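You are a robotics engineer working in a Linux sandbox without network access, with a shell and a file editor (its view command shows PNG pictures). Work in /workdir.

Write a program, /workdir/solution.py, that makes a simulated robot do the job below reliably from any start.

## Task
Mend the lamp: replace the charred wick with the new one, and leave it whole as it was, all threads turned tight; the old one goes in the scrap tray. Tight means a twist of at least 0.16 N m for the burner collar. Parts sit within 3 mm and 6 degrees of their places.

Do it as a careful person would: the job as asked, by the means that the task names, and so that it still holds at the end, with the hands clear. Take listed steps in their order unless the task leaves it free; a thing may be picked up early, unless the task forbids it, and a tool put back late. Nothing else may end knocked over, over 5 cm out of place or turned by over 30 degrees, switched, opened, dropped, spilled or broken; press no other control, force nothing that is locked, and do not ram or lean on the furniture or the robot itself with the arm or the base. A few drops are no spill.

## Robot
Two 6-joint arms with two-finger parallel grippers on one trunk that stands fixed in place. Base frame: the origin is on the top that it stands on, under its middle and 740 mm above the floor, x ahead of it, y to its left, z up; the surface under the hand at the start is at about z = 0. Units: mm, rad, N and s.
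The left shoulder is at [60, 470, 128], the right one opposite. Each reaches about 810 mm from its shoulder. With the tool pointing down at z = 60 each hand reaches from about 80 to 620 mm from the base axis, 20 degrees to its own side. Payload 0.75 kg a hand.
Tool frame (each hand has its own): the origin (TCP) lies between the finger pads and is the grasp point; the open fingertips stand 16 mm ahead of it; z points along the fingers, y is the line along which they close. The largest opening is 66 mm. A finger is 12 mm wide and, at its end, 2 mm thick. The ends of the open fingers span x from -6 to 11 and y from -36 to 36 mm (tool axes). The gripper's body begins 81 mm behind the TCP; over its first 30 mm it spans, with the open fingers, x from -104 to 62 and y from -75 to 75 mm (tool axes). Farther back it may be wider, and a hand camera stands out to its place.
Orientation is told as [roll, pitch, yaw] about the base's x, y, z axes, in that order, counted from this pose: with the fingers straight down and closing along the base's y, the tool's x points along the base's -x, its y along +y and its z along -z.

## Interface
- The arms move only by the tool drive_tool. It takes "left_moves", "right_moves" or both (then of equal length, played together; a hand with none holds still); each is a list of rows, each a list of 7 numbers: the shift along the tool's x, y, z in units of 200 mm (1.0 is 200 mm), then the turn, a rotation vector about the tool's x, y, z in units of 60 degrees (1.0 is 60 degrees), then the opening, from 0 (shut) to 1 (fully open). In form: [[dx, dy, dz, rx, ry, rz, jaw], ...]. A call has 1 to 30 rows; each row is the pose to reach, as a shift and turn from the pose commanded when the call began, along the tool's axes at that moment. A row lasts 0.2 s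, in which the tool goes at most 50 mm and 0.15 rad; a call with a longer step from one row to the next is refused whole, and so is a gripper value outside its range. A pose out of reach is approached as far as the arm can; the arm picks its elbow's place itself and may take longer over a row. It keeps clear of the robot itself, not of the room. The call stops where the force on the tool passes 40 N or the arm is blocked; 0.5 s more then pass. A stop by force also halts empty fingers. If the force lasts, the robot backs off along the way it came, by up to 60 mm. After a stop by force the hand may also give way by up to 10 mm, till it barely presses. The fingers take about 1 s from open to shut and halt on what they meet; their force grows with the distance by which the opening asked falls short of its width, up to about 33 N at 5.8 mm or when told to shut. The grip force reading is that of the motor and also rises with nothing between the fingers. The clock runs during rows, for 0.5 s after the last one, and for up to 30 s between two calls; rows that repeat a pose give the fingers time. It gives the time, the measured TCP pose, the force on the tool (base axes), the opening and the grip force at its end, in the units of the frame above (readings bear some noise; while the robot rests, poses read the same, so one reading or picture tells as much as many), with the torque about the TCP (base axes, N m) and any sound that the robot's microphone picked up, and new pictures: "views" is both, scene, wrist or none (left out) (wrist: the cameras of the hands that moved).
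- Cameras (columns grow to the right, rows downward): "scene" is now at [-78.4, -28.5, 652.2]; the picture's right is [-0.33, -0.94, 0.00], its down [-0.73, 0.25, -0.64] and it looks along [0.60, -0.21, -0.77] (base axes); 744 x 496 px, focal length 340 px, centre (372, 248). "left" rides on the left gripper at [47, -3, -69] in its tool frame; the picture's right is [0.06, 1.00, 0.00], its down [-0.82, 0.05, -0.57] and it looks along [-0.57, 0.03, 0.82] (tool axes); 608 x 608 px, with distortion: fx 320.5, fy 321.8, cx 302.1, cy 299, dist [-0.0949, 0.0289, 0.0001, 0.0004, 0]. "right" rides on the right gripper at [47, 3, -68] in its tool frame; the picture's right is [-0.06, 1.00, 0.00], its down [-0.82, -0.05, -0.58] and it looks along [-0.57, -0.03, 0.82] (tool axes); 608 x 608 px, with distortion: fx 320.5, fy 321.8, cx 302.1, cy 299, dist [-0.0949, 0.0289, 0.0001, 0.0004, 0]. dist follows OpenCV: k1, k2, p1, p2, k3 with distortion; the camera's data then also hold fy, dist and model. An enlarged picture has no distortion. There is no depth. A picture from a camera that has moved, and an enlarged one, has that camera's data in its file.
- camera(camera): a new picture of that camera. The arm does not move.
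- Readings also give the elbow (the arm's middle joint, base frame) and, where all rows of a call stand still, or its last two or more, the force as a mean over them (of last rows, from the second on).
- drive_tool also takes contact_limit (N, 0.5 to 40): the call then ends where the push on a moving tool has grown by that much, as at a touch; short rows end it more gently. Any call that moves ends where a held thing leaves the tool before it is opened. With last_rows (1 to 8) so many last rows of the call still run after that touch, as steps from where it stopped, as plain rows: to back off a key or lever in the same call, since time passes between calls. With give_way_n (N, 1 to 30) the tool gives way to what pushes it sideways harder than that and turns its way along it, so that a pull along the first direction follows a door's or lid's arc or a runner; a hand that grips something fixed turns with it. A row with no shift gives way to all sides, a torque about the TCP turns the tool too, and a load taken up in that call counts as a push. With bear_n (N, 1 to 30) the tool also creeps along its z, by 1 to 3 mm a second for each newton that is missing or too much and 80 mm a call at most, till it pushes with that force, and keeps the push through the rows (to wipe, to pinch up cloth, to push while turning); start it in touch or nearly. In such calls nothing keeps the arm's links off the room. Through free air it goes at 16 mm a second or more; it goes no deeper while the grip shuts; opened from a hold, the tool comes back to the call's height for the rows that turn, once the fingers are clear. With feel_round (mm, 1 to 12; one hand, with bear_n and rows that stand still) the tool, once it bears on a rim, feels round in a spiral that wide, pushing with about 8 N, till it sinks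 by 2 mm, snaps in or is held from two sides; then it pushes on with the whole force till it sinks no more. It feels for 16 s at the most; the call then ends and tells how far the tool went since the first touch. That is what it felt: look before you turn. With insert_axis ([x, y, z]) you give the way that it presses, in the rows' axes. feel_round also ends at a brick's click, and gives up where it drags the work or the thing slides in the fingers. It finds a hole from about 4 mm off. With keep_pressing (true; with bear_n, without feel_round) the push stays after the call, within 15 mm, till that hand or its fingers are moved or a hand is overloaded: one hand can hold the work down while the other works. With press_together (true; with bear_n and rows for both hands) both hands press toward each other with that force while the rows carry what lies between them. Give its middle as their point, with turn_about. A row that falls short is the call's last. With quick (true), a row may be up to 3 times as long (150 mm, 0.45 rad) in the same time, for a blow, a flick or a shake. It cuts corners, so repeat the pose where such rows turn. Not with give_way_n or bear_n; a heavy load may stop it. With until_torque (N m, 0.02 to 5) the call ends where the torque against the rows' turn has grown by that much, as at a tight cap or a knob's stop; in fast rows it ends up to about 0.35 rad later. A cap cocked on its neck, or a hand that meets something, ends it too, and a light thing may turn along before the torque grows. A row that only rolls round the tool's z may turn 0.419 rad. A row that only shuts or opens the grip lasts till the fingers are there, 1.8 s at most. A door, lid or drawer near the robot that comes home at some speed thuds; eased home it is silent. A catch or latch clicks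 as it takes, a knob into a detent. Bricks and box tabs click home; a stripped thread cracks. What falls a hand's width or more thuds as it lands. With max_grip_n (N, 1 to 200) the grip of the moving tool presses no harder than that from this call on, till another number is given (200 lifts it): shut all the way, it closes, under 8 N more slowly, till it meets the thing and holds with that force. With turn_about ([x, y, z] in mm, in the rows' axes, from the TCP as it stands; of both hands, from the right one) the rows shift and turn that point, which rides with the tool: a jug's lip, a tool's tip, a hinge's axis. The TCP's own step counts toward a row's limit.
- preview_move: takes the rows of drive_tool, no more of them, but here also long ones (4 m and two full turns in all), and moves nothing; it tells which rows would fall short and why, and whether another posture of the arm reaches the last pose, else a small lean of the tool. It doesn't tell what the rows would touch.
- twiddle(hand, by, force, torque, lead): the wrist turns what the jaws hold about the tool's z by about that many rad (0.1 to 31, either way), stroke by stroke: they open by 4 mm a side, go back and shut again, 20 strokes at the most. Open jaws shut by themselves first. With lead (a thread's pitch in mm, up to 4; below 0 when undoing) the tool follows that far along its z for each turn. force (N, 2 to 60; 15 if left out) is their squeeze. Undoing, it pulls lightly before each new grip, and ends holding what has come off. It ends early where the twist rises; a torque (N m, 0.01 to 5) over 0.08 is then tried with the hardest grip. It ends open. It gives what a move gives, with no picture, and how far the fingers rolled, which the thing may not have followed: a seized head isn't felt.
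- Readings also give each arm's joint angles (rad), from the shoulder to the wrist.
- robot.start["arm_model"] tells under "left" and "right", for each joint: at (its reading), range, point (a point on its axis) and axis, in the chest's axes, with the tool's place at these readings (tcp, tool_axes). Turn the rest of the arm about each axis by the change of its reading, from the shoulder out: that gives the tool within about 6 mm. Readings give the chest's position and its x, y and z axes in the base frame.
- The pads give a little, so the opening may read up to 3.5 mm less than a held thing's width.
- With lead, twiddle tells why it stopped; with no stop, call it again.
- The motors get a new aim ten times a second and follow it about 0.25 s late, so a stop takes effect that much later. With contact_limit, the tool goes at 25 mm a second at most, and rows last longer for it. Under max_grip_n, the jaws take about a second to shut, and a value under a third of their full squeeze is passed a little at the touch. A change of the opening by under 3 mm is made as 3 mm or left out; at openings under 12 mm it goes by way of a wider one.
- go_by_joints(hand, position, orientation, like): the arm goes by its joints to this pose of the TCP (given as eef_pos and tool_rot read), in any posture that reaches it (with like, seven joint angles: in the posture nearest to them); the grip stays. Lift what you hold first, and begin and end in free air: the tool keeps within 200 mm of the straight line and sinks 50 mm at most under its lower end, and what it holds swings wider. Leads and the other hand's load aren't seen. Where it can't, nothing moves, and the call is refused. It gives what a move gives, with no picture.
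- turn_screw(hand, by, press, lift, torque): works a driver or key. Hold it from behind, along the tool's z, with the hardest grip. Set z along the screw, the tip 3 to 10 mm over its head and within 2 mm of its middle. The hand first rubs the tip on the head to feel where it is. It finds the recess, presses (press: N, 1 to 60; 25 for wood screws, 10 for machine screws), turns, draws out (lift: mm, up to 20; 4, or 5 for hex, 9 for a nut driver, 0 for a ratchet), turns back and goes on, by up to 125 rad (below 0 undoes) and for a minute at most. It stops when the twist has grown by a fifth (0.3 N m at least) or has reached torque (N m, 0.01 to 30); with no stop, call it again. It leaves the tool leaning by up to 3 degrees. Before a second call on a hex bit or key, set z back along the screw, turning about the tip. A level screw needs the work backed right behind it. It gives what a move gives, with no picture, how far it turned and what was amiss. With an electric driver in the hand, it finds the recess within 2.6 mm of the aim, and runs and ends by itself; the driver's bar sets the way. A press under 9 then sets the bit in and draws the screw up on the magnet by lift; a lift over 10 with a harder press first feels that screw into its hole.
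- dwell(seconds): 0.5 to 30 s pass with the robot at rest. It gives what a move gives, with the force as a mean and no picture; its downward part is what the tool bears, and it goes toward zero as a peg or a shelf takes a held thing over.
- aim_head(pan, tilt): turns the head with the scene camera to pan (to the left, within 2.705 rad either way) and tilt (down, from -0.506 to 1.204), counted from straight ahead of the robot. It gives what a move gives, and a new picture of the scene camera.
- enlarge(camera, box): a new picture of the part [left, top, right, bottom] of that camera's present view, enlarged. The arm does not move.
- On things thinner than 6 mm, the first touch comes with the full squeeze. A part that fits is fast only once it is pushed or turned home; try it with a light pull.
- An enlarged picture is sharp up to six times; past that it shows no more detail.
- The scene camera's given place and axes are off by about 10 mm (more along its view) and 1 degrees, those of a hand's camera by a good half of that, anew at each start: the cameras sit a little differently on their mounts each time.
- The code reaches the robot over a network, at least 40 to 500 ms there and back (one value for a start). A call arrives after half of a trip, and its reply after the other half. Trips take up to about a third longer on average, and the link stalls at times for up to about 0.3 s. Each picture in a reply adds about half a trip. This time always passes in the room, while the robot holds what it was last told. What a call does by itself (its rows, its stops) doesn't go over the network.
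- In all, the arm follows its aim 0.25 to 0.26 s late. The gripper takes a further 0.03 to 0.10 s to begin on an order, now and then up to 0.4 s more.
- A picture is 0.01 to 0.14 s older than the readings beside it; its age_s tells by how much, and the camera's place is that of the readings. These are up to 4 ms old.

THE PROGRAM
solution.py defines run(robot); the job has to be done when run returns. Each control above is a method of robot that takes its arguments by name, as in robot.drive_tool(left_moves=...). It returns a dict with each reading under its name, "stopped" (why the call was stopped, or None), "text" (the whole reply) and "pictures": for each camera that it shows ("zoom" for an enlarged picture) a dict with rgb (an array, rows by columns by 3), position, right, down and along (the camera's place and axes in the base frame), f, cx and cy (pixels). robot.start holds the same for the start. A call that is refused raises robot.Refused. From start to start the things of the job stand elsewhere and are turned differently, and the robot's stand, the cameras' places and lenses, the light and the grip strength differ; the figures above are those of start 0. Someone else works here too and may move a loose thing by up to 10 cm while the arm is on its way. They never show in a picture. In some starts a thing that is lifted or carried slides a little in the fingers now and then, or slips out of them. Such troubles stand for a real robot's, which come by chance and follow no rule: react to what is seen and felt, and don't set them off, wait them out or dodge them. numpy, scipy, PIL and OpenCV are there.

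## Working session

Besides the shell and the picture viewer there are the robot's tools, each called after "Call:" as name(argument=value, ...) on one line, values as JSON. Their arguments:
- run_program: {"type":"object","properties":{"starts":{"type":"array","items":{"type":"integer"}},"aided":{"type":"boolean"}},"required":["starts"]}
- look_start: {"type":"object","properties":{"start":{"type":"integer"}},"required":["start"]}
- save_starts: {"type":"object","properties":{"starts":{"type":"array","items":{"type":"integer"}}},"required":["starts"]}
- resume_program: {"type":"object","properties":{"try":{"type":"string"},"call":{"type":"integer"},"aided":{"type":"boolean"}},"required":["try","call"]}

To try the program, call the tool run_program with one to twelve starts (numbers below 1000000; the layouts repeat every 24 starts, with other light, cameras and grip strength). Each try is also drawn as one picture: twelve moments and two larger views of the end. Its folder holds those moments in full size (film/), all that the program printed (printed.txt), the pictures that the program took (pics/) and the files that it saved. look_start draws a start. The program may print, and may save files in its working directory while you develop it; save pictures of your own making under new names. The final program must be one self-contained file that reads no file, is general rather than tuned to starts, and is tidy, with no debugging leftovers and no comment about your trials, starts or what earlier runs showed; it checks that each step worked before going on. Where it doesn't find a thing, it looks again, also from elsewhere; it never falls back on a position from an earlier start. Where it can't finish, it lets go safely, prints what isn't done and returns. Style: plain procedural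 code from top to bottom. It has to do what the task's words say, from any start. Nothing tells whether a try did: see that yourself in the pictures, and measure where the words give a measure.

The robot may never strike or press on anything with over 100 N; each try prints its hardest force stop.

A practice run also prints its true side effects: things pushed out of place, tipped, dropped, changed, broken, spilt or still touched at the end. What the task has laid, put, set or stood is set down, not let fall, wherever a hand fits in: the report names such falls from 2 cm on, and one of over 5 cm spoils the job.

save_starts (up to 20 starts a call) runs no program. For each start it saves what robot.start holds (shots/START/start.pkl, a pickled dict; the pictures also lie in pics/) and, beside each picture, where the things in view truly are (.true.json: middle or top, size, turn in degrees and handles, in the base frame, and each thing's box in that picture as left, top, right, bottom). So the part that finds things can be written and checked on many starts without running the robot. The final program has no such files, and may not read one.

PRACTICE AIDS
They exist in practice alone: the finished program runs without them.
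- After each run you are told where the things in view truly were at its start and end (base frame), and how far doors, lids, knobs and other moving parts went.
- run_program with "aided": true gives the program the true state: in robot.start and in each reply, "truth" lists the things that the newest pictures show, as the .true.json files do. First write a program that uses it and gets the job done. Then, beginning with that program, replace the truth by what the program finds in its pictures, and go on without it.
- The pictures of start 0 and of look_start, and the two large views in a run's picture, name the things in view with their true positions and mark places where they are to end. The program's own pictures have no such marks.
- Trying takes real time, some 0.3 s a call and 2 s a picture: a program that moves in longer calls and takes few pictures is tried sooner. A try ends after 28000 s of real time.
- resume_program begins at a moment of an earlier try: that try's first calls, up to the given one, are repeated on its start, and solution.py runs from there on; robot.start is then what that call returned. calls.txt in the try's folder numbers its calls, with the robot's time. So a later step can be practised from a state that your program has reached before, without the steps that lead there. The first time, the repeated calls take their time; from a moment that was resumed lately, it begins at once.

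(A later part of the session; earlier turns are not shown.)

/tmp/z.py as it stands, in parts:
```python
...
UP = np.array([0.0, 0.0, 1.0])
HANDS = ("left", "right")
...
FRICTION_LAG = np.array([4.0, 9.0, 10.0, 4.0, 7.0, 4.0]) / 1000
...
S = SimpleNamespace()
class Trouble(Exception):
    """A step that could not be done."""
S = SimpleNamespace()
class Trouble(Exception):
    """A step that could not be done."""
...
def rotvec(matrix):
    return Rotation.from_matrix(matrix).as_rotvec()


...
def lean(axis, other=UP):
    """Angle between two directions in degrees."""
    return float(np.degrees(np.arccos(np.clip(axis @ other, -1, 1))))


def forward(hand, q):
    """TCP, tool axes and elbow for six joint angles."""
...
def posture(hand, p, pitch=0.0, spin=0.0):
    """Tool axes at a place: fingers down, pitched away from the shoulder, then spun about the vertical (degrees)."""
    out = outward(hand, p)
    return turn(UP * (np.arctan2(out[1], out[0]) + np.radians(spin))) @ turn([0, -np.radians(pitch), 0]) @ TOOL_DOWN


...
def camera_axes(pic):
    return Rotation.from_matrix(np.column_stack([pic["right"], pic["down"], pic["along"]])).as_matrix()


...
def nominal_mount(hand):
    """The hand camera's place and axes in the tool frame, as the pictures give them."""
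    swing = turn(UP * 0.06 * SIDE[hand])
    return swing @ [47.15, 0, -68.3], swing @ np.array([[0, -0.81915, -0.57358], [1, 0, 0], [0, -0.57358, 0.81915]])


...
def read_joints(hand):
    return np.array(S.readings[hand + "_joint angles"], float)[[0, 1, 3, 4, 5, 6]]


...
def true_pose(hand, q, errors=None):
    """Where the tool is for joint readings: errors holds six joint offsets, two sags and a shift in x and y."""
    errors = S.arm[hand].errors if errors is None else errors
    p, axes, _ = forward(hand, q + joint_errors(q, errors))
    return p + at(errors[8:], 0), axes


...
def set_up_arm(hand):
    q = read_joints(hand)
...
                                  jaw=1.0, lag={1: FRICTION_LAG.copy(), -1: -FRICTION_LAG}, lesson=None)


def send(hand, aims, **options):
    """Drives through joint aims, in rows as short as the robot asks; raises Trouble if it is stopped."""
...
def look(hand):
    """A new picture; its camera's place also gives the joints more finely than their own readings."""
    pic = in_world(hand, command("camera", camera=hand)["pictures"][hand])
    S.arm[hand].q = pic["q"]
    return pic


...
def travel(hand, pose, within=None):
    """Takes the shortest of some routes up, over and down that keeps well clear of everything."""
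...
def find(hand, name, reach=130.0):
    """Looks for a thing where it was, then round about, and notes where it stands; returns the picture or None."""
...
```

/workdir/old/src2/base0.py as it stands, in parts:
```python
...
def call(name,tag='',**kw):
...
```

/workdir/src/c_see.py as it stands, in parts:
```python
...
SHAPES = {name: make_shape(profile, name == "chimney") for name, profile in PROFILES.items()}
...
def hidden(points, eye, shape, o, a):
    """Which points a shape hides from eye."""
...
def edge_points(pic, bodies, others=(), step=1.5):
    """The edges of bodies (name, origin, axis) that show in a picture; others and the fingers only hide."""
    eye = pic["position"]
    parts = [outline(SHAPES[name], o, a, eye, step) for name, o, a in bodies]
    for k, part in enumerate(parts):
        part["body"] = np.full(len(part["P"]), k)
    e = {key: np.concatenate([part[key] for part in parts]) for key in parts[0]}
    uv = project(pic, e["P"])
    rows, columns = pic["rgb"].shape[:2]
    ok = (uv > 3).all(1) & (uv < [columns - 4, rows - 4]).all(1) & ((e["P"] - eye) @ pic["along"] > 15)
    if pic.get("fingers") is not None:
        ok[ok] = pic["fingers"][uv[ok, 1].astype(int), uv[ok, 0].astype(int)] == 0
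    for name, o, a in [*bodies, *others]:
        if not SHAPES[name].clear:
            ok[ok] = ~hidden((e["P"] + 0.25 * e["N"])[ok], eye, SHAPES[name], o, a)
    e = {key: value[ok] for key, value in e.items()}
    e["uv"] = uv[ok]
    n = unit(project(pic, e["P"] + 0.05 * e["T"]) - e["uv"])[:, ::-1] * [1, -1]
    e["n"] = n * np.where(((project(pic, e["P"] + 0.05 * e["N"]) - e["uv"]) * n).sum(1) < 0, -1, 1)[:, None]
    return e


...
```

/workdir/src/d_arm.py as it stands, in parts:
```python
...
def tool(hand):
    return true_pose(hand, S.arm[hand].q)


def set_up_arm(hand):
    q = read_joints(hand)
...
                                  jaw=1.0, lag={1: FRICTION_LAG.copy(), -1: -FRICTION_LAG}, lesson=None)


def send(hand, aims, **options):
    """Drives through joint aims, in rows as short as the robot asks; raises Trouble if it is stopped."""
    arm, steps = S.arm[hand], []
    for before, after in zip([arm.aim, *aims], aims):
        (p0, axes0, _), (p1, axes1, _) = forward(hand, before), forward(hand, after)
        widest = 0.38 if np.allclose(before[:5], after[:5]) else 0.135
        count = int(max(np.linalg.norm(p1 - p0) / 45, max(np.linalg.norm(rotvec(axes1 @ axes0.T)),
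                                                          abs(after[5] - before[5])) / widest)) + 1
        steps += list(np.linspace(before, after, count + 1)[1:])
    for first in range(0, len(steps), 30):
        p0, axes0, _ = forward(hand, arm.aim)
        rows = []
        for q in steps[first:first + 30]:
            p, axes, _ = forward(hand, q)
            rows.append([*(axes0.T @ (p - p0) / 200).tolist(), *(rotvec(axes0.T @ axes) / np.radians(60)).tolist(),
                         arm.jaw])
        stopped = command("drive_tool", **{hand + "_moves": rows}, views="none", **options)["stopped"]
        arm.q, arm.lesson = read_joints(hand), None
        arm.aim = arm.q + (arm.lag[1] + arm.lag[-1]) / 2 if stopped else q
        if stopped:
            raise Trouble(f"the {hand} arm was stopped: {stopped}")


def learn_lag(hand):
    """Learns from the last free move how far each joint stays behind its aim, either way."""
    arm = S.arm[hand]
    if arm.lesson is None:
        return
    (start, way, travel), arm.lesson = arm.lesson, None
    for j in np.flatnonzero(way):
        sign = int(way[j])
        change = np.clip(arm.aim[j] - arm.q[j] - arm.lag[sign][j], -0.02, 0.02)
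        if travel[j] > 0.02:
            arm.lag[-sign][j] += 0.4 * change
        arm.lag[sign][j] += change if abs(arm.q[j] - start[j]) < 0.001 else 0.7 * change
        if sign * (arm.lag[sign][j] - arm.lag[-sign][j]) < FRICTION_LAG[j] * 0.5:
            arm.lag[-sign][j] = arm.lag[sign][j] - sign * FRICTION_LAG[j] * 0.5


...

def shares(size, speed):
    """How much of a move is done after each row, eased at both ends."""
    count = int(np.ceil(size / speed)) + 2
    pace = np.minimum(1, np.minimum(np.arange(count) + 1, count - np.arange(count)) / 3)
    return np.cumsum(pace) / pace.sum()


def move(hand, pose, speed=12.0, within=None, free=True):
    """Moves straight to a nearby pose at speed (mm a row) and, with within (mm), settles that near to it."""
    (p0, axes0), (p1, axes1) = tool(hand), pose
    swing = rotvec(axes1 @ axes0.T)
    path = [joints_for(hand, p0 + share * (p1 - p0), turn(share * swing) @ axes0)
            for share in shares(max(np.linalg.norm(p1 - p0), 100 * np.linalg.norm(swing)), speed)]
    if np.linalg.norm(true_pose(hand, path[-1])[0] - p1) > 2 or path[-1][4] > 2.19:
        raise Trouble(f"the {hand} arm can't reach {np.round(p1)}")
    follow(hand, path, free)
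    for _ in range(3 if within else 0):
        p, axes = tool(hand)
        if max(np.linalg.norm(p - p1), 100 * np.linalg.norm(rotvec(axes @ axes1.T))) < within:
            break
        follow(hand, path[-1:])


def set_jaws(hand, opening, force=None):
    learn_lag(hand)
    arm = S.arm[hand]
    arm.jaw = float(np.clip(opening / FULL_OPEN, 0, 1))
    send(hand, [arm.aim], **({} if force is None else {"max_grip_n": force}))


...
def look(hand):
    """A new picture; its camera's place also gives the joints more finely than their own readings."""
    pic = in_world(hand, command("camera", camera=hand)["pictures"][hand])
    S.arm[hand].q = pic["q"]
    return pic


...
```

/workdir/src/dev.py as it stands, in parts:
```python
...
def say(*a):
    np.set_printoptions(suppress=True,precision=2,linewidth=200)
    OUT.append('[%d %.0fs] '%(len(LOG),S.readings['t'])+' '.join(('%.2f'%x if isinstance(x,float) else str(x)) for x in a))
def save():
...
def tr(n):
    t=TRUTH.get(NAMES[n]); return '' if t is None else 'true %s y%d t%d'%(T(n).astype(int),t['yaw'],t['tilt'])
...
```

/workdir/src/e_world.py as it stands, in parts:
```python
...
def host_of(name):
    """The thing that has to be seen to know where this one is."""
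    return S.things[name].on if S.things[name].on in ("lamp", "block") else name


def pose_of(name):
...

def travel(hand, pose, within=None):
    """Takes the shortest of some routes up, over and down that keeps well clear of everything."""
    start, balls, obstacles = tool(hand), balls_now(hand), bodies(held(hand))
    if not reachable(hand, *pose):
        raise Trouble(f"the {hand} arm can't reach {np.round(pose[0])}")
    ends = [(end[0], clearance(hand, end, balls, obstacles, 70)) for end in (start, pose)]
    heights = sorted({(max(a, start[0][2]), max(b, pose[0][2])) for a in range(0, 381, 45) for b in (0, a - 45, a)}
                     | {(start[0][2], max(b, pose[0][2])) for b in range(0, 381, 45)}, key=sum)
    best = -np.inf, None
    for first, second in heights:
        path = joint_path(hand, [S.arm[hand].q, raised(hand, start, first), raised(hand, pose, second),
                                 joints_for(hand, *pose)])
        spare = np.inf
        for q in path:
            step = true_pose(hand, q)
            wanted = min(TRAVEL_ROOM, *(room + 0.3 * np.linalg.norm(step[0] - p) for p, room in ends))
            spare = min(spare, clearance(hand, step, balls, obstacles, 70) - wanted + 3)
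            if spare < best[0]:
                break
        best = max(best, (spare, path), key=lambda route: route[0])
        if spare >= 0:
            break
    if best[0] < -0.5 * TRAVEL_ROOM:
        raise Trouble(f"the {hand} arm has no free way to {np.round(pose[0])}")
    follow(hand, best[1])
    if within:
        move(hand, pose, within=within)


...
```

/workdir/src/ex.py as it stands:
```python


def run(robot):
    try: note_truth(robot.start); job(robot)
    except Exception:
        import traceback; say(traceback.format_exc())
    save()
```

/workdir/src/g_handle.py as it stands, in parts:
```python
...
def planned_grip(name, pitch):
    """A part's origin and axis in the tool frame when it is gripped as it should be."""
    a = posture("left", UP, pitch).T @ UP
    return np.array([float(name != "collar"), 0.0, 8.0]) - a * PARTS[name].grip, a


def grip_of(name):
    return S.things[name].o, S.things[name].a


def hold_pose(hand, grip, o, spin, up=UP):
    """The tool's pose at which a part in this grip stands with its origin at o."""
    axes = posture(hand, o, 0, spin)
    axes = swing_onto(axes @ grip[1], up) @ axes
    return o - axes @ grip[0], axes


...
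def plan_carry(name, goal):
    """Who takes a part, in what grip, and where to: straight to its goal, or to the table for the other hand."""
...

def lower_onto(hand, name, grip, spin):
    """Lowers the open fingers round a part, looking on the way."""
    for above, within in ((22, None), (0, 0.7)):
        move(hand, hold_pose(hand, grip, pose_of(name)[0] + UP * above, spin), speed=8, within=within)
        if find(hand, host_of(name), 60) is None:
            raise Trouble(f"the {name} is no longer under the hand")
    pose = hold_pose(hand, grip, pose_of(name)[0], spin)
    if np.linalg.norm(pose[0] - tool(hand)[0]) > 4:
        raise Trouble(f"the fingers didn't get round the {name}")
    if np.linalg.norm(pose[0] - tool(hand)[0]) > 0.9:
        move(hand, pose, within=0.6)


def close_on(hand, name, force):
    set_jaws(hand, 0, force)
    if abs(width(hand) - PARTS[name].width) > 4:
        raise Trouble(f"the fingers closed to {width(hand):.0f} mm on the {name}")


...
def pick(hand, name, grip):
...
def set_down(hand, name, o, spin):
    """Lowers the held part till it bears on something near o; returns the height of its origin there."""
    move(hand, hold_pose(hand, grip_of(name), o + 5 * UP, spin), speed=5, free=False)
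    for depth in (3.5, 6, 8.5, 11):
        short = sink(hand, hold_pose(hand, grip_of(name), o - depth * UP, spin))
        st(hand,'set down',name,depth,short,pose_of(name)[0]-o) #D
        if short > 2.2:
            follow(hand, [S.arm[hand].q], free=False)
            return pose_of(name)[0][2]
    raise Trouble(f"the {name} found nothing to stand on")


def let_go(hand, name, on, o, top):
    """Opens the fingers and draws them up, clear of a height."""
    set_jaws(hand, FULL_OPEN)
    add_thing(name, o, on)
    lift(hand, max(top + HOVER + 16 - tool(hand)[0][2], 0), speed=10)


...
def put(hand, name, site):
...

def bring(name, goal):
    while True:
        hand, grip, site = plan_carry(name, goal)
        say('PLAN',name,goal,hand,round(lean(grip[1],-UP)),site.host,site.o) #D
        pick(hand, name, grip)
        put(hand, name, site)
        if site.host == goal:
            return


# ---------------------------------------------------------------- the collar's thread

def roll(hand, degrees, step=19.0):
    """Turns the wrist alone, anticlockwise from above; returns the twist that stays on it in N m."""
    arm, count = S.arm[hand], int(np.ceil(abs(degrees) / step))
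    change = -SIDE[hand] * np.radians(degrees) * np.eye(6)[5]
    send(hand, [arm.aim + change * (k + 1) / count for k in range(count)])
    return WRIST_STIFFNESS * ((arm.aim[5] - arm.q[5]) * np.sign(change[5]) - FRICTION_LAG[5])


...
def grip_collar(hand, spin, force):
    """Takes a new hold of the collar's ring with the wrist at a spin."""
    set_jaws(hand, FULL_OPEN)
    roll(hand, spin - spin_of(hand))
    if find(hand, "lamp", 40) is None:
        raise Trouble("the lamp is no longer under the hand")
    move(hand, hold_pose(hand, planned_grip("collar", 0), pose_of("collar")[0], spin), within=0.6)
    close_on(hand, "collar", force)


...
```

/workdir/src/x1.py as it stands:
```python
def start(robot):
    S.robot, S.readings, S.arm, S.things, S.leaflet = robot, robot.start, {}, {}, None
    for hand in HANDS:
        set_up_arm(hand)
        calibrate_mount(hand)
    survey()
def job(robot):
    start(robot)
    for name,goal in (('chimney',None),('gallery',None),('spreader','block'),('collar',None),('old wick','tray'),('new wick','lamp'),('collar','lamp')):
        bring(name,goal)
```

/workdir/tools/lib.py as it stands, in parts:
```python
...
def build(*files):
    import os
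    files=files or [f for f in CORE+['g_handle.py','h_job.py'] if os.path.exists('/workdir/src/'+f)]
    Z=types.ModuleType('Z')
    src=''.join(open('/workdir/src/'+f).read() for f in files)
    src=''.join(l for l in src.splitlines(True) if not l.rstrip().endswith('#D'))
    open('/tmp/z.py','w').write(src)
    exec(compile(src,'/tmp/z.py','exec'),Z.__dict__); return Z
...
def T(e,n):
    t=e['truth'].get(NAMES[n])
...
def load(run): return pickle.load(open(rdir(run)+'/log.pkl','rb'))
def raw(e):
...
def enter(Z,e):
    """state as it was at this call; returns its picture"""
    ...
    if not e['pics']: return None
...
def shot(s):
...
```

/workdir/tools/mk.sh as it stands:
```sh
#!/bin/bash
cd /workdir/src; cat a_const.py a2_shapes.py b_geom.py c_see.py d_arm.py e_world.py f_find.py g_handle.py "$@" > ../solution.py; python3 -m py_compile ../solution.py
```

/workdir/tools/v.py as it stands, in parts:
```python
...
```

View /workdir/view/b.png

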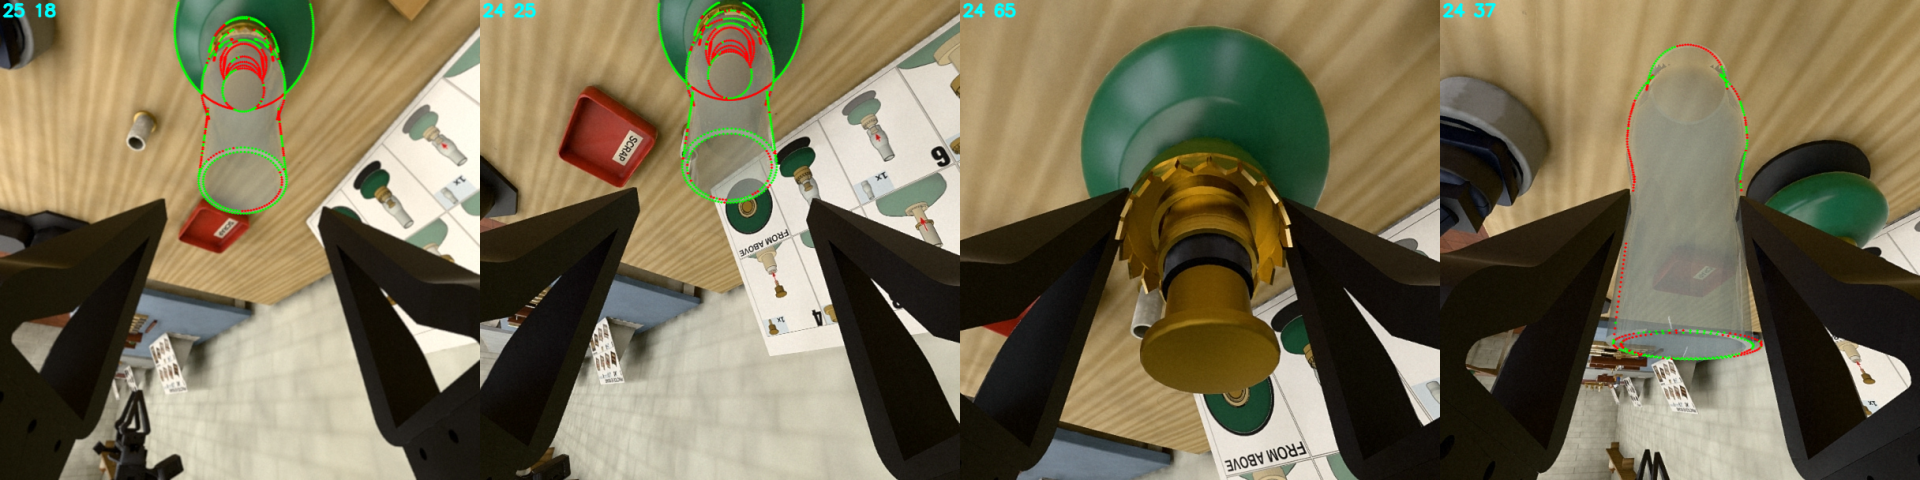

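```bash
cd /workdir/tools; cat > servo.py <<'E'
from lib import *
Z=build(); L=load(sys.argv[1]); h=sys.argv[4] if len(sys.argv)>4 else 'left'
for k in range(int(sys.argv[2]),int(sys.argv[3])):
    e=L[k]; nxt=L[k+1]['S']['arm'][h] if k+1<len(L) else None
    if nxt is None: break
    enter(Z,e); q=Z.read_joints(h) if e['name']!='camera' else Z.S.arm[h].q
    print(k+1,e['name'][:3],e['chain'].split('<')[2][:8] if e['chain'].count('<')>2 else '',Z.true_pose(h,q)[0].round(1),'q',(q*1000).round(1),'aim-q',((nxt.aim-q)*1000).round(0).astype(int),'lag+',(nxt.lag[1]*1000).round().astype(int)[[0,1,2,4]],'lag-',(nxt.lag[-1]*1000).round().astype(int)[[0,1,2,4]])
E
python3 servo.py 014_start24 51 66; tail -5 ../runs/014_start24/calls.txt | cut -c1-200
```

```text
52 dri travel [344.4  35.1 191.5] q [ 986.  651.  702.   26. 1808.    9.] aim-q [  4 -20   3   0   2   5] lag+ [4 1 6 0] lag- [ -2 -15   1  -9]
53 cam approach [343.3  35.3 192.2] q [ 987.4  644.7  710.9   26.6 1803.7    9.5] aim-q [  3 -14  -6  -1   6   5] lag+ [ 3  1 -2  6] lag- [ -2 -14  -7   2]
54 dri move [344.3  36.  138.9] q [ 986.  614.  944.   24. 1604.   12.] aim-q [ -1 -18   2  -1   1   4] lag+ [ 3  1 -2  6] lag- [ -2 -14  -7   2]
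55 cam lower_on [343.   35.8 138.6] q [ 987.8  611.8  949.    25.2 1601.2   13.1] aim-q [ -3 -16  -3  -2   3   3] lag+ [ 3  1 -3  7] lag- [ -3 -16  -8   3]
56 dri move [345.8  35.8 121.5] q [ 983.  614. 1002.   26. 1539.   14.] aim-q [ 1 -1 11 -3 -4  2] lag+ [3 0 7 4] lag- [  0 -16  -2  -2]
57 dri move [345.5  36.4 121.2] q [ 984.  613. 1005.   23. 1539.   12.] aim-q [  6 -16  18   0  -8  -2] lag+ [ 5  0 15  4] lag- [  0 -16  -2  -8]
58 dri move [343.3  36.  117.9] q [ 988.  613. 1016.   23. 1532.   12.] aim-q [  4 -16  15   3  -8  -2] lag+ [ 5  0 15  4] lag- [  0 -16  -2  -8]
59 cam lower_on [342.3  36.1 118.6] q [ 989.5  608.4 1021.6   22.7 1528.9   13. ] aim-q [  2 -11   9   4  -5  -3] lag+ [ 3  0 11  4] lag- [  0 -16  -2  -6]
60 dri move [341.8  36.5 117.9] q [ 988.  613. 1016.   28. 1538.   10.] aim-q [-2 -3  0  0 -2  1] lag+ [ 3 -2 11  0] lag- [ -1 -16   0  -6]
61 dri move [343.5  37.6 117.9] q [ 984.  613. 1016.   28. 1538.   10.] aim-q [  1 -17  13  -4 -12   6] lag+ [ 3 -2 13  0] lag- [  1 -17   0 -12]
62 dri move [345.1  37.  117.9] q [ 984.  613. 1016.   23. 1531.   19.] aim-q [  6 -19  16  -2 -11  -1] lag+ [ 6 -2 16  0] lag- [  1 -19   0 -11]
63 dri move [341.3  37.9 115.9] q [ 988.  611. 1026.   26. 1534.   14.] aim-q [  4 -19   8   0  -2  -3] lag+ [ 5 -2 10 -2] lag- [  1 -19   0 -11]
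64 dri close_on [341.1  38.2 115.9] q [ 988.  611. 1026.   26. 1536.   10.] aim-q [  4 -19   8   0  -4   1] lag+ [ 5 -2 10 -2] lag- [  1 -19   0 -11]
65 cam pick [341.   38.5 116.4] q [ 987.9  607.7 1030.4   25.9 1533.    11.2] aim-q [  4 -16   4   0  -2  -1] lag+ [ 5 -2 10 -2] lag- [  1 -19   0 -11]
62 110.1 s drive_tool
63 111.2 s drive_tool
64 112.7 s drive_tool
65 112.9 s camera
66 116.1 s drive_tool
```

```bash
cd /workdir/tools; python3 - <<'E'
from lib import *
from scipy.spatial.transform import Rotation as R
Z=build()
for run in ('014_start24','014_start25'):
    L=load(run); D=[];E=[];Q=[];F=[]
    for e in L:
        if e['name']=='camera' and e['kw']['camera']=='left':
            pic=enter(Z,e); r=raw(e); q=Z.read_joints('left'); p,ax,_=Z.forward('left',q)
            pe=np.array(e['state']['left_eef_pos']); Re=R.from_euler('xyz',e['state']['left_tool_rot']).as_matrix()@Z.TOOL_DOWN
            m=Z.nominal_mount('left')
            D.append(ax.T@(r['position']-p)-m[0]); E.append(Re.T@(r['position']-pe)-m[0]); Q.append((pic['q']-q)*1000); F.append(pe-p)
    for n,x in (('cam-FK',D),('cam-eef',E),('dq',Q),('eef-FK',F)): print(run,n,np.mean(x,0),np.std(x,0))
    print(np.array(E)[:12].T)
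for s in range(8):
    st,_=shot(s); out=[]
    for h in Z.HANDS:
        r=st['pictures'][h]; pe=np.array(st[h+'_eef_pos']); Re=R.from_euler('xyz',st[h+'_tool_rot']).as_matrix()@Z.TOOL_DOWN; m=Z.nominal_mount(h)
        out+=[Re.T@(r['position']-pe)-m[0],1000*Z.rotvec(Re.T@Z.camera_axes(r)@m[1].T)]
    print(s,*out)
print(st['arm_model']['left'])
E
```

```text
014_start24 cam-FK [ 0.48 -0.55 -0.27] [0.34 0.42 0.36]
014_start24 cam-eef [ 0.2  -0.43 -0.02] [0.24 0.25 0.16]
014_start24 dq [ 1.56 -3.24  3.84 -0.01 -2.24  1.34] [0.85 1.18 1.76 1.16 1.28 0.68]
014_start24 eef-FK [-0.27  0.21  0.24] [0.26 0.19 0.36]
[[ 0.4  -0.04  0.39  0.17 -0.17  0.06  0.31  0.45  0.25  0.27  0.42  0.18]
 [ 0.06 -0.39 -0.39 -0.3  -0.62 -0.69 -0.41 -0.42 -0.49 -0.61 -0.41 -0.31]
 [-0.01 -0.02 -0.04  0.27  0.39  0.03 -0.12 -0.31 -0.2   0.08  0.02 -0.1 ]]
014_start25 cam-FK [ 0.02 -0.5  -0.16] [0.31 0.29 0.23]
014_start25 cam-eef [-0.09 -0.56  0.11] [0.29 0.18 0.15]
014_start25 dq [ 2.05 -0.98  0.45 -1.18 -1.28  2.38] [0.79 0.58 0.93 1.5  0.8  1.02]
014_start25 eef-FK [-0.1   0.19  0.26] [0.25 0.26 0.22]
[[ 0.54  0.24 -0.4  -0.28 -0.06 -0.36 -0.12  0.11 -0.2  -0.34]
 [-0.59 -0.88 -0.38 -0.52 -0.31 -0.63 -0.75 -0.61 -0.31 -0.64]
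 [ 0.29 -0.19  0.1   0.23 -0.05  0.04  0.17  0.28  0.19 -0.01]]
0 [-0.41 -0.25  0.08] [ 0.48 -0.6   1.9 ] [-0.34  0.41  0.07] [ 0.37 -1.92  1.85]
1 [-0.45  0.77 -0.21] [ 0.13 -0.53 -0.07] [0.3  0.56 0.28] [ 0.22 -0.67 -1.2 ]
2 [ 0.6   0.5  -0.21] [ 2.42 -2.39 -0.57] [ 0.4 -0.3  0.3] [ 2.11 -2.59 -1.53]
3 [-0.59 -0.31  0.13] [0.22 0.43 1.07] [-0.36  0.57 -0.05] [0.08 0.17 0.31]
4 [0.35 0.78 0.3 ] [ 0.14 -3.73  2.64] [ 0.66 -0.47 -0.34] [-0.47 -3.14  1.07]
5 [-0.56  0.57  0.09] [-0.81 -1.88  0.77] [0.53 0.45 0.17] [-0.38 -2.37  0.87]
6 [-1.17  0.    0.67] [-0.95 -1.84 -0.65] [-0.19  0.33 -0.04] [-1.48 -0.22 -0.35]
7 [-0.91 -0.35  0.17] [-1.88 -0.66  1.73] [-1.06  0.3   0.07] [-2.12 -1.24  0.83]
{'at': [1.06203, 0.43598, 0.0, 0.67841, 0.00017, 2.04413, 1.05592], 'range': [[-3.05433, 3.05433], [-1.81514, 1.22173], [0.0, 0.0], [0.03491, 3.10669], [-3.05433, 3.05433], [-1.8326, 2.19911], [-3.05433, 3.05433]], 'point': [[60.0, 470.0, -48.0], [60.0, 470.0, 0.0], [60.0, 470.0, 0.0], [148.0, 312.2, 246.8], [235.4, 155.4, 335.0], [279.2, 77.0, 379.1], [278.3, 78.6, 274.3]], 'axis': [[0.0, 0.0, -1.0], [0.8733, 0.4871, 0.0], [0.0, 0.0, 0.0], [0.8733, 0.4871, 0.0], [-0.4372, 0.7839, -0.4407], [0.8734, 0.4871, -0.0001], [0.0083, -0.0148, 0.9999]], 'slides': [False, False, False, False, False, False, False], 'tcp': [277.6, 80.0, 179.3], 'tool_axes': [[-1.0, 0.0054, 0.0076], [0.0055, 0.9999, 0.0147], [-0.0075, 0.0148, -0.9999]]}
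```

```bash
cd /workdir; cat > src/x2.py <<'E'
def job(robot):
    S.robot, S.readings, S.arm, S.things, S.leaflet = robot, robot.start, {}, {}, None
    for hand in HANDS: set_up_arm(hand)
    h='left'; arm=S.arm[h]; D=np.array([1,-1,1,1,-1,1.])/1000
    for p in (np.array([560,400,130.]),):
        travel(h,(p,posture(h,p))); a0=arm.aim.copy(); 
        def rep(*t):
            look(h); say(*t,((arm.aim-arm.q)/D).round().astype(int),((arm.q-a0)/D).round(1))
        x=0
        for d in [5]*7+[2]*6+[-5]*6+[-2]*6:
            x+=d; send(h,[a0+D*x]*2); rep('step',x)
        for sp in (3,6,12,25):
            for sg in (1,-1):
                n=int(100/sp); send(h,[a0+D*(x+sg*100*(k+1)/n) for k in range(n)]+[a0+D*(x+sg*100)]); x+=sg*100; rep('ramp',sp*sg)
        send(h,[arm.aim]*10); rep('wait')
E
tools/mk.sh dev.py ex.py x2.py
```

```text
(no output)
```

Call:
run_program(starts=[24])

```text
start 24: the program ran to its end; ended at 78 s after 71 calls; force stops 0; side effects: none; picture: runs/015_start24/film.png
truly, at the start (base frame, mm): oil lamp base middle [338.0, 31.0, 71.0], turned -83.0 degrees; new wick middle [381.0, -114.0, 28.0], turned 149.0 degrees; flame spreader middle [338.0, 31.0, 142.0], turned -83.0 degrees; chimney gallery middle [338.0, 31.0, 111.0], turned -84.0 degrees; glass chimney middle [338.0, 31.0, 178.0], turned -84.0 degrees; burner collar middle [338.0, 31.0, 108.0], turned -83.0 degrees; charred wick middle [338.0, 31.0, 113.0], turned -83.0 degrees; scrap tray top [282.0, -198.0, 4.0], turned -94.0 degrees; scrap tray middle [282.0, -198.0, 15.0], turned -94.0 degrees; spreader block middle [400.0, 220.0, 12.0], turned -90.0 degrees; lamp leaflet middle [596.0, -1.0, 133.0], turned -99.0 degrees
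truly, at the end (base frame, mm): oil lamp base middle [338.0, 31.0, 71.0], turned -83.0 degrees; new wick middle [381.0, -114.0, 28.0], turned 149.0 degrees; flame spreader middle [338.0, 31.0, 142.0], turned -83.0 degrees; chimney gallery middle [338.0, 31.0, 111.0], turned -84.0 degrees; glass chimney middle [338.0, 31.0, 178.0], turned -84.0 degrees; burner collar middle [338.0, 31.0, 108.0], turned -83.0 degrees; charred wick middle [338.0, 31.0, 113.0], turned -83.0 degrees; scrap tray top [282.0, -198.0, 4.0], turned -94.0 degrees; spreader block middle [400.0, 220.0, 12.0], turned -90.0 degrees; scrap tray middle [282.0, -198.0, 15.0], turned -94.0 degrees; lamp leaflet middle [596.0, -1.0, 133.0], turned -99.0 degrees
```

```bash
cd /workdir; cut -d']' -f2- runs/015_start24/say.txt
```

```text
 step 5 [  7  -4  -5 -14  -1   7] [-1.9  8.8 10.4 19.   5.7 -1.8]
 step 10 [  8   2   0 -16   4   9] [ 2.   8.1 10.4 25.9  6.   0.7]
 step 15 [  6   6  -2 -11   0   8] [ 8.6  9.3 17.3 26.2 15.1  7. ]
 step 20 [  8  10  -2 -14   3   9] [11.7  9.6 21.6 33.9 17.5 11.1]
 step 25 [ 5 15 -1 -9  0  6] [19.9  9.8 25.7 33.9 24.7 18.9]
 step 30 [  7  20  -1 -12   2   9] [22.9 10.  30.9 42.2 28.4 21.2]
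 step 35 [  9  22  -2 -15  -1  12] [25.7 13.3 36.7 50.  35.7 23.4]
 step 37 [  9  21  -3 -13   0  11] [27.7 15.5 39.8 49.8 36.7 25.7]
 step 39 [  9  23  -1 -11   2  11] [30.4 16.2 39.9 50.4 36.8 28.4]
 step 41 [  8  22   0 -16   1  10] [32.8 18.7 40.5 57.  39.8 31.1]
 step 43 [ 10  22  -1 -14   2  12] [32.7 21.2 44.4 57.4 41.2 30.8]
 step 45 [  8  22   0 -12   4  10] [36.9 22.6 44.7 57.1 40.7 35. ]
 step 47 [  9  25   3 -10   7  10] [38.4 22.3 43.8 57.5 40.5 36.8]
 step 42 [  3  19  -2 -15   1   7] [38.6 23.1 44.4 57.5 40.8 35.2]
 step 37 [  2  14  -6 -14  -3   6] [34.8 22.7 42.6 51.  40.1 31.1]
 step 32 [  1   8 -12 -13  -1   4] [30.9 24.  43.5 44.9 33.5 27.9]
 step 27 [  3   4 -15 -18  -6   6] [24.2 23.5 42.2 44.6 33.3 21.5]
 step 22 [  1  -2 -21 -17 -11   4] [20.5 24.1 42.7 38.9 33.2 18.2]
 step 17 [  2  -6 -17 -15  -6   4] [15.  23.1 33.8 31.9 23.2 13.5]
 step 15 [  2  -7 -14 -17  -6   3] [13.4 21.5 29.  31.9 20.8 11.6]
 step 13 [  2  -8 -15 -19  -8   4] [10.7 20.8 28.4 31.6 21.1  8.8]
 step 11 [  1  -2  -5 -13   3   4] [ 9.9 12.8 16.1 24.3  8.1  7.2]
 step 9 [  2  -4  -7 -16   1   3] [ 7.4 13.  15.8 24.7  7.9  5.8]
 step 7 [  1  -4  -7 -17  -1   3] [ 5.6 11.2 14.1 24.4  7.8  3.9]
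 step 5 [  3  -6  -9 -19  -4   4] [ 2.5 10.9 14.4 24.   9.2  0.7]
 ramp 3 [  9  21   1 -10   3  10] [ 96.4  83.6 103.9 115.5 102.4  94.9]
 ramp -3 [  2 -10 -20 -18 -11   2] [ 3.2 14.9 25.3 23.2 15.9  3.4]
 ramp 6 [ 7 21 -1 -8  1  3] [ 98.   84.2 105.5 113.3 103.6 102.4]
 ramp -6 [  4  -8 -15 -15  -3   3] [ 1.3 12.9 20.2 19.7  7.8  2.2]
 ramp 12 [ 7 23  6 -9  8  7] [ 98.   82.   98.8 114.   97.1  98.2]
 ramp -12 [  4  -4  -9 -16  -1   2] [ 0.9  9.  13.9 21.5  5.9  2.9]
 ramp 25 [  9  23   4 -15   6  10] [ 95.8  82.1 100.7 120.   99.4  95.1]
 ramp -25 [  2 -11 -21 -14 -11   1] [ 3.2 15.8 26.  19.  15.8  3.6]
 wait [  2 -10 -19 -14 -10   1] [ 3.1 14.9 24.  18.8 15.1  3.7]
```

```bash
cd /workdir
python3 - <<'E'
s=open('src/d_arm.py').read()
i=s.index('def set_up_arm'); j=s.index('def send(')
s=s[:i]+'''def set_up_arm(hand):
    """friction holds, for each joint, the middle and half the width of the band in which its aim doesn't move it."""
    q = read_joints(hand)
    S.arm[hand] = SimpleNamespace(errors=np.zeros(10), mount=nominal_mount(hand), sights=[], views=[], q=q, aim=q,
                                  biases=[np.zeros(6)], jaw=1.0, lesson=None,
                                  friction=np.column_stack([np.zeros(6), FRICTION_LAG]),
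                                  doubt=np.array([np.diag([0.008, 0.4 * lag]) ** 2 for lag in FRICTION_LAG]))


'''+s[j:]
s=s.replace('''        arm.q, arm.lesson = read_joints(hand), None
        arm.aim = arm.q + (arm.lag[1] + arm.lag[-1]) / 2 if stopped else q
        if stopped:
''','''        arm.q, arm.aim, arm.lesson = read_joints(hand) + np.mean(arm.biases[-12:], 0), q, None
        if stopped:
            arm.aim = read_joints(hand)
            arm.doubt[:, 0, 0] += 0.004 ** 2
''')
i=s.index('def learn_lag'); j=s.index('def shares(')
s=s[:i]+'''def learn_friction(hand):
    """Learns from the last free move how far each joint stays behind its aim."""
    arm = S.arm[hand]
    if arm.lesson is None:
        return
    (start, way), arm.lesson = arm.lesson, None
    arm.doubt += np.diag([1.0, 0.2]) * (0.0005 + 0.012 * np.linalg.norm((arm.q - start)[1:3])) ** 2
    for j in np.flatnonzero(way):
        row = np.array([1.0, way[j]])
        stuck = abs(arm.q[j] - start[j]) < 0.0007
        surprise = np.clip(arm.aim[j] - arm.q[j] + stuck * way[j] * 0.002 - row @ arm.friction[j], -0.012, 0.012)
        gain = arm.doubt[j] @ row / (row @ arm.doubt[j] @ row + 0.002 ** 2)
        arm.friction[j] += gain * surprise
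        arm.doubt[j] -= np.outer(gain, row @ arm.doubt[j])
    arm.friction[:, 1] = np.maximum(arm.friction[:, 1], 0.3 * FRICTION_LAG)


def follow(hand, path, free=True):
    """Drives through joint readings, each moving joint's aim set ahead by its friction."""
    learn_friction(hand)
    arm = S.arm[hand]
    start = q = arm.q
    (middle, half), aims, way = arm.friction.T, [], np.zeros(6)
    idle = np.clip(arm.aim - q, middle - 0.4 * half, middle + 0.4 * half)
    for target in path:
        moving = np.abs(target - q) > 0.001
        way, q = np.where(moving, np.sign(target - q), way), np.where(moving, target, q)
        aims.append(q + np.where(way == 0, idle, middle + way * half))
    send(hand, aims + aims[-1:])
    arm.lesson = (start, way) if free else None


'''+s[j:]
s=s.replace("    learn_lag(hand)\n","    learn_friction(hand)\n")
s=s.replace('''    S.arm[hand].q = pic["q"]
''','''    S.arm[hand].q = pic["q"]
    S.arm[hand].biases.append(pic["q"] - read_joints(hand))
''')
s=s.replace('''def move(hand, pose, speed=12.0, within=None, free=True):
    """Moves straight to a nearby pose at speed (mm a row) and, with within (mm), settles that near to it."""''','''def move(hand, pose, speed=12.0, free=True):
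    """Moves straight to a nearby pose at a speed in mm a row."""''')
i=s.index('    for _ in range(3 if within'); j=s.index('\n\ndef set_jaws')
s=s[:i]+s[j:]
open('src/d_arm.py','w').write(s)

s=open('src/e_world.py').read()
s=s.replace("def travel(hand, pose, within=None):","def travel(hand, pose):").replace('''    if within:
        move(hand, pose, within=within)
''','')
open('src/e_world.py','w').write(s)

s=open('src/c_see.py').read()
s=s.replace('''    for name, o, a in [*bodies, *others]:
        if not SHAPES[name].clear:
            ok[ok] = ~hidden((e["P"] + 0.25 * e["N"])[ok], eye, SHAPES[name], o, a)
''','''    for k, (name, o, a) in enumerate([*bodies, *others]):
        test = ok & ~(SHAPES[name].clear & (e["body"] == k))
        ok[test] = ~hidden((e["P"] + 0.25 * e["N"])[test], eye, SHAPES[name], o, a)
''')
open('src/c_see.py','w').write(s)

s=open('src/g_handle.py').read()
i=s.index('def lower_onto'); j=s.index('def close_on')
s=s[:i]+'''def lower_onto(hand, name, grip, spin, heights=(22, 0, 0, 0, 0)):
    """Lowers the open fingers round a part, looking on the way."""
    for above in heights:
        move(hand, hold_pose(hand, grip, pose_of(name)[0] + UP * above, spin), speed=8)
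        if find(hand, host_of(name), 60) is None:
            raise Trouble(f"the {name} is no longer under the hand")
        miss = hold_pose(hand, grip, pose_of(name)[0], spin)[0] - tool(hand)[0]
        say('  miss',miss) #D
        if np.linalg.norm(miss * [1, 1, 0.6]) < 0.9:
            return
    if np.linalg.norm(miss) > 3:
        raise Trouble(f"the fingers didn't get round the {name}")


'''+s[j:]
s=s.replace('''    if find(hand, "lamp", 40) is None:
        raise Trouble("the lamp is no longer under the hand")
    move(hand, hold_pose(hand, planned_grip("collar", 0), pose_of("collar")[0], spin), within=0.6)
''','''    lower_onto(hand, "collar", planned_grip("collar", 0), spin, (0, 0, 0))
''')
s=s.replace('''    move(hand, hold_pose(hand, grip_of(name), o + 5 * UP, spin), speed=5, free=False)
    for depth in (3.5, 6, 8.5, 11):''','''    move(hand, hold_pose(hand, grip_of(name), o + 6 * UP, spin), speed=5, free=False)
    for depth in (-2.5, 0, 2, 4, 6, 8, 10):''').replace("        if short > 2.2:\n            follow","        if short > 2.0:\n            follow")
i=s.index('def bring'); j=s.index('# ---------------------------------------------------------------- the collar')
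s=s[:i]+'''def bring(name, goal):
    for _ in range(4):
        hand, grip, site = plan_carry(name, goal)
        say('PLAN',name,goal,hand,round(lean(grip[1],-UP)),site.host,site.o) #D
        was = S.things[name].on, S.things[name].o
        try:
            pick(hand, name, grip)
        except Trouble as trouble:
            say('TROUBLE',trouble) #D
            let_go(hand, name, *was, 160)
            say(tr(name))
            continue
        put(hand, name, site)
        if site.host == goal:
            return
    raise Trouble("x")


'''+s[j:]
open('src/g_handle.py','w').write(s)
E
sed -i "s/+' '.join(('%.2f'%x if isinstance(x,float) else str(x)) for x in a))/+' '.join(('%.2f'%x if isinstance(x,float) else str(x.round(1)).replace('  ',' ') if isinstance(x,np.ndarray) else str(x)) for x in a))/" src/dev.py
tools/mk.sh dev.py ex.py x1.py
```

```text
(no output)
```

Call:
run_program(starts=[24,25], aided=true)

```text
start 24: the program ran to its end; ended at 313 s after 208 calls; force stops 0; side effects: none; picture: runs/016_start24/film.png
truly, at the start (base frame, mm): oil lamp base middle [338.0, 31.0, 71.0], turned -83.0 degrees; new wick middle [381.0, -114.0, 28.0], turned 149.0 degrees; flame spreader middle [338.0, 31.0, 142.0], turned -83.0 degrees; chimney gallery middle [338.0, 31.0, 111.0], turned -84.0 degrees; glass chimney middle [338.0, 31.0, 178.0], turned -84.0 degrees; burner collar middle [338.0, 31.0, 108.0], turned -83.0 degrees; charred wick middle [338.0, 31.0, 113.0], turned -83.0 degrees; scrap tray top [282.0, -198.0, 4.0], turned -94.0 degrees; scrap tray middle [282.0, -198.0, 15.0], turned -94.0 degrees; spreader block middle [400.0, 220.0, 12.0], turned -90.0 degrees; lamp leaflet middle [596.0, -1.0, 133.0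], turned -99.0 degrees
truly, at the end (base frame, mm): oil lamp base middle [338.0, 32.0, 71.0], turned -83.0 degrees; new wick middle [381.0, -114.0, 28.0], turned 149.0 degrees; flame spreader middle [399.0, 220.0, 25.0], turned -62.0 degrees; chimney gallery middle [276.0, 274.0, 12.0], turned -67.0 degrees; glass chimney middle [157.0, 114.0, 75.0], turned -101.0 degrees; burner collar middle [338.0, 32.0, 113.0], turned -116.0 degrees; charred wick middle [338.0, 33.0, 113.0], turned -81.0 degrees; scrap tray top [282.0, -198.0, 4.0], turned -94.0 degrees; spreader block middle [400.0, 220.0, 12.0], turned -90.0 degrees; lamp leaflet middle [596.0, -1.0, 133.0], turned -99.0 degrees; scrap tray middle [282.0, -198.0, 15.0], turned -94.0 degrees

start 25: the program ran to its end; ended at 484 s after 339 calls; force stops 0; side effects: none; picture: runs/016_start25/film.png
truly, at the start (base frame, mm): oil lamp base middle [238.0, 98.0, 71.0], turned -91.0 degrees; new wick middle [168.0, -67.0, 28.0], turned -29.0 degrees; flame spreader middle [238.0, 98.0, 142.0], turned -91.0 degrees; chimney gallery middle [238.0, 98.0, 111.0], turned -91.0 degrees; glass chimney middle [238.0, 98.0, 178.0], turned -91.0 degrees; burner collar middle [238.0, 98.0, 108.0], turned -91.0 degrees; charred wick middle [238.0, 98.0, 113.0], turned -91.0 degrees; scrap tray top [349.0, -234.0, 4.0], turned -94.0 degrees; spreader block middle [350.0, 220.0, 12.0], turned -90.0 degrees; lamp leaflet middle [578.0, 92.0, 133.0], turned -81.0 degrees; scrap tray middle [349.0, -234.0, 15.0], turned -94.0 degrees
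truly, at the end (base frame, mm): oil lamp base middle [238.0, 98.0, 71.0], turned -91.0 degrees; new wick middle [238.0, 98.0, 113.0], turned -16.0 degrees; flame spreader middle [350.0, 220.0, 25.0], turned -36.0 degrees; chimney gallery middle [111.0, 139.0, 12.0], turned -49.0 degrees; glass chimney middle [372.0, 433.0, 75.0], turned -29.0 degrees; burner collar middle [238.0, 98.0, 113.0], turned -109.0 degrees; charred wick middle [358.0, -132.0, 14.0], turned 165.0 degrees; scrap tray top [349.0, -234.0, 4.0], turned -94.0 degrees; spreader block middle [350.0, 220.0, 12.0], turned -90.0 degrees; lamp leaflet middle [578.0, 92.0, 133.0], turned -81.0 degrees; scrap tray middle [349.0, -234.0, 15.0], turned -94.0 degrees
```

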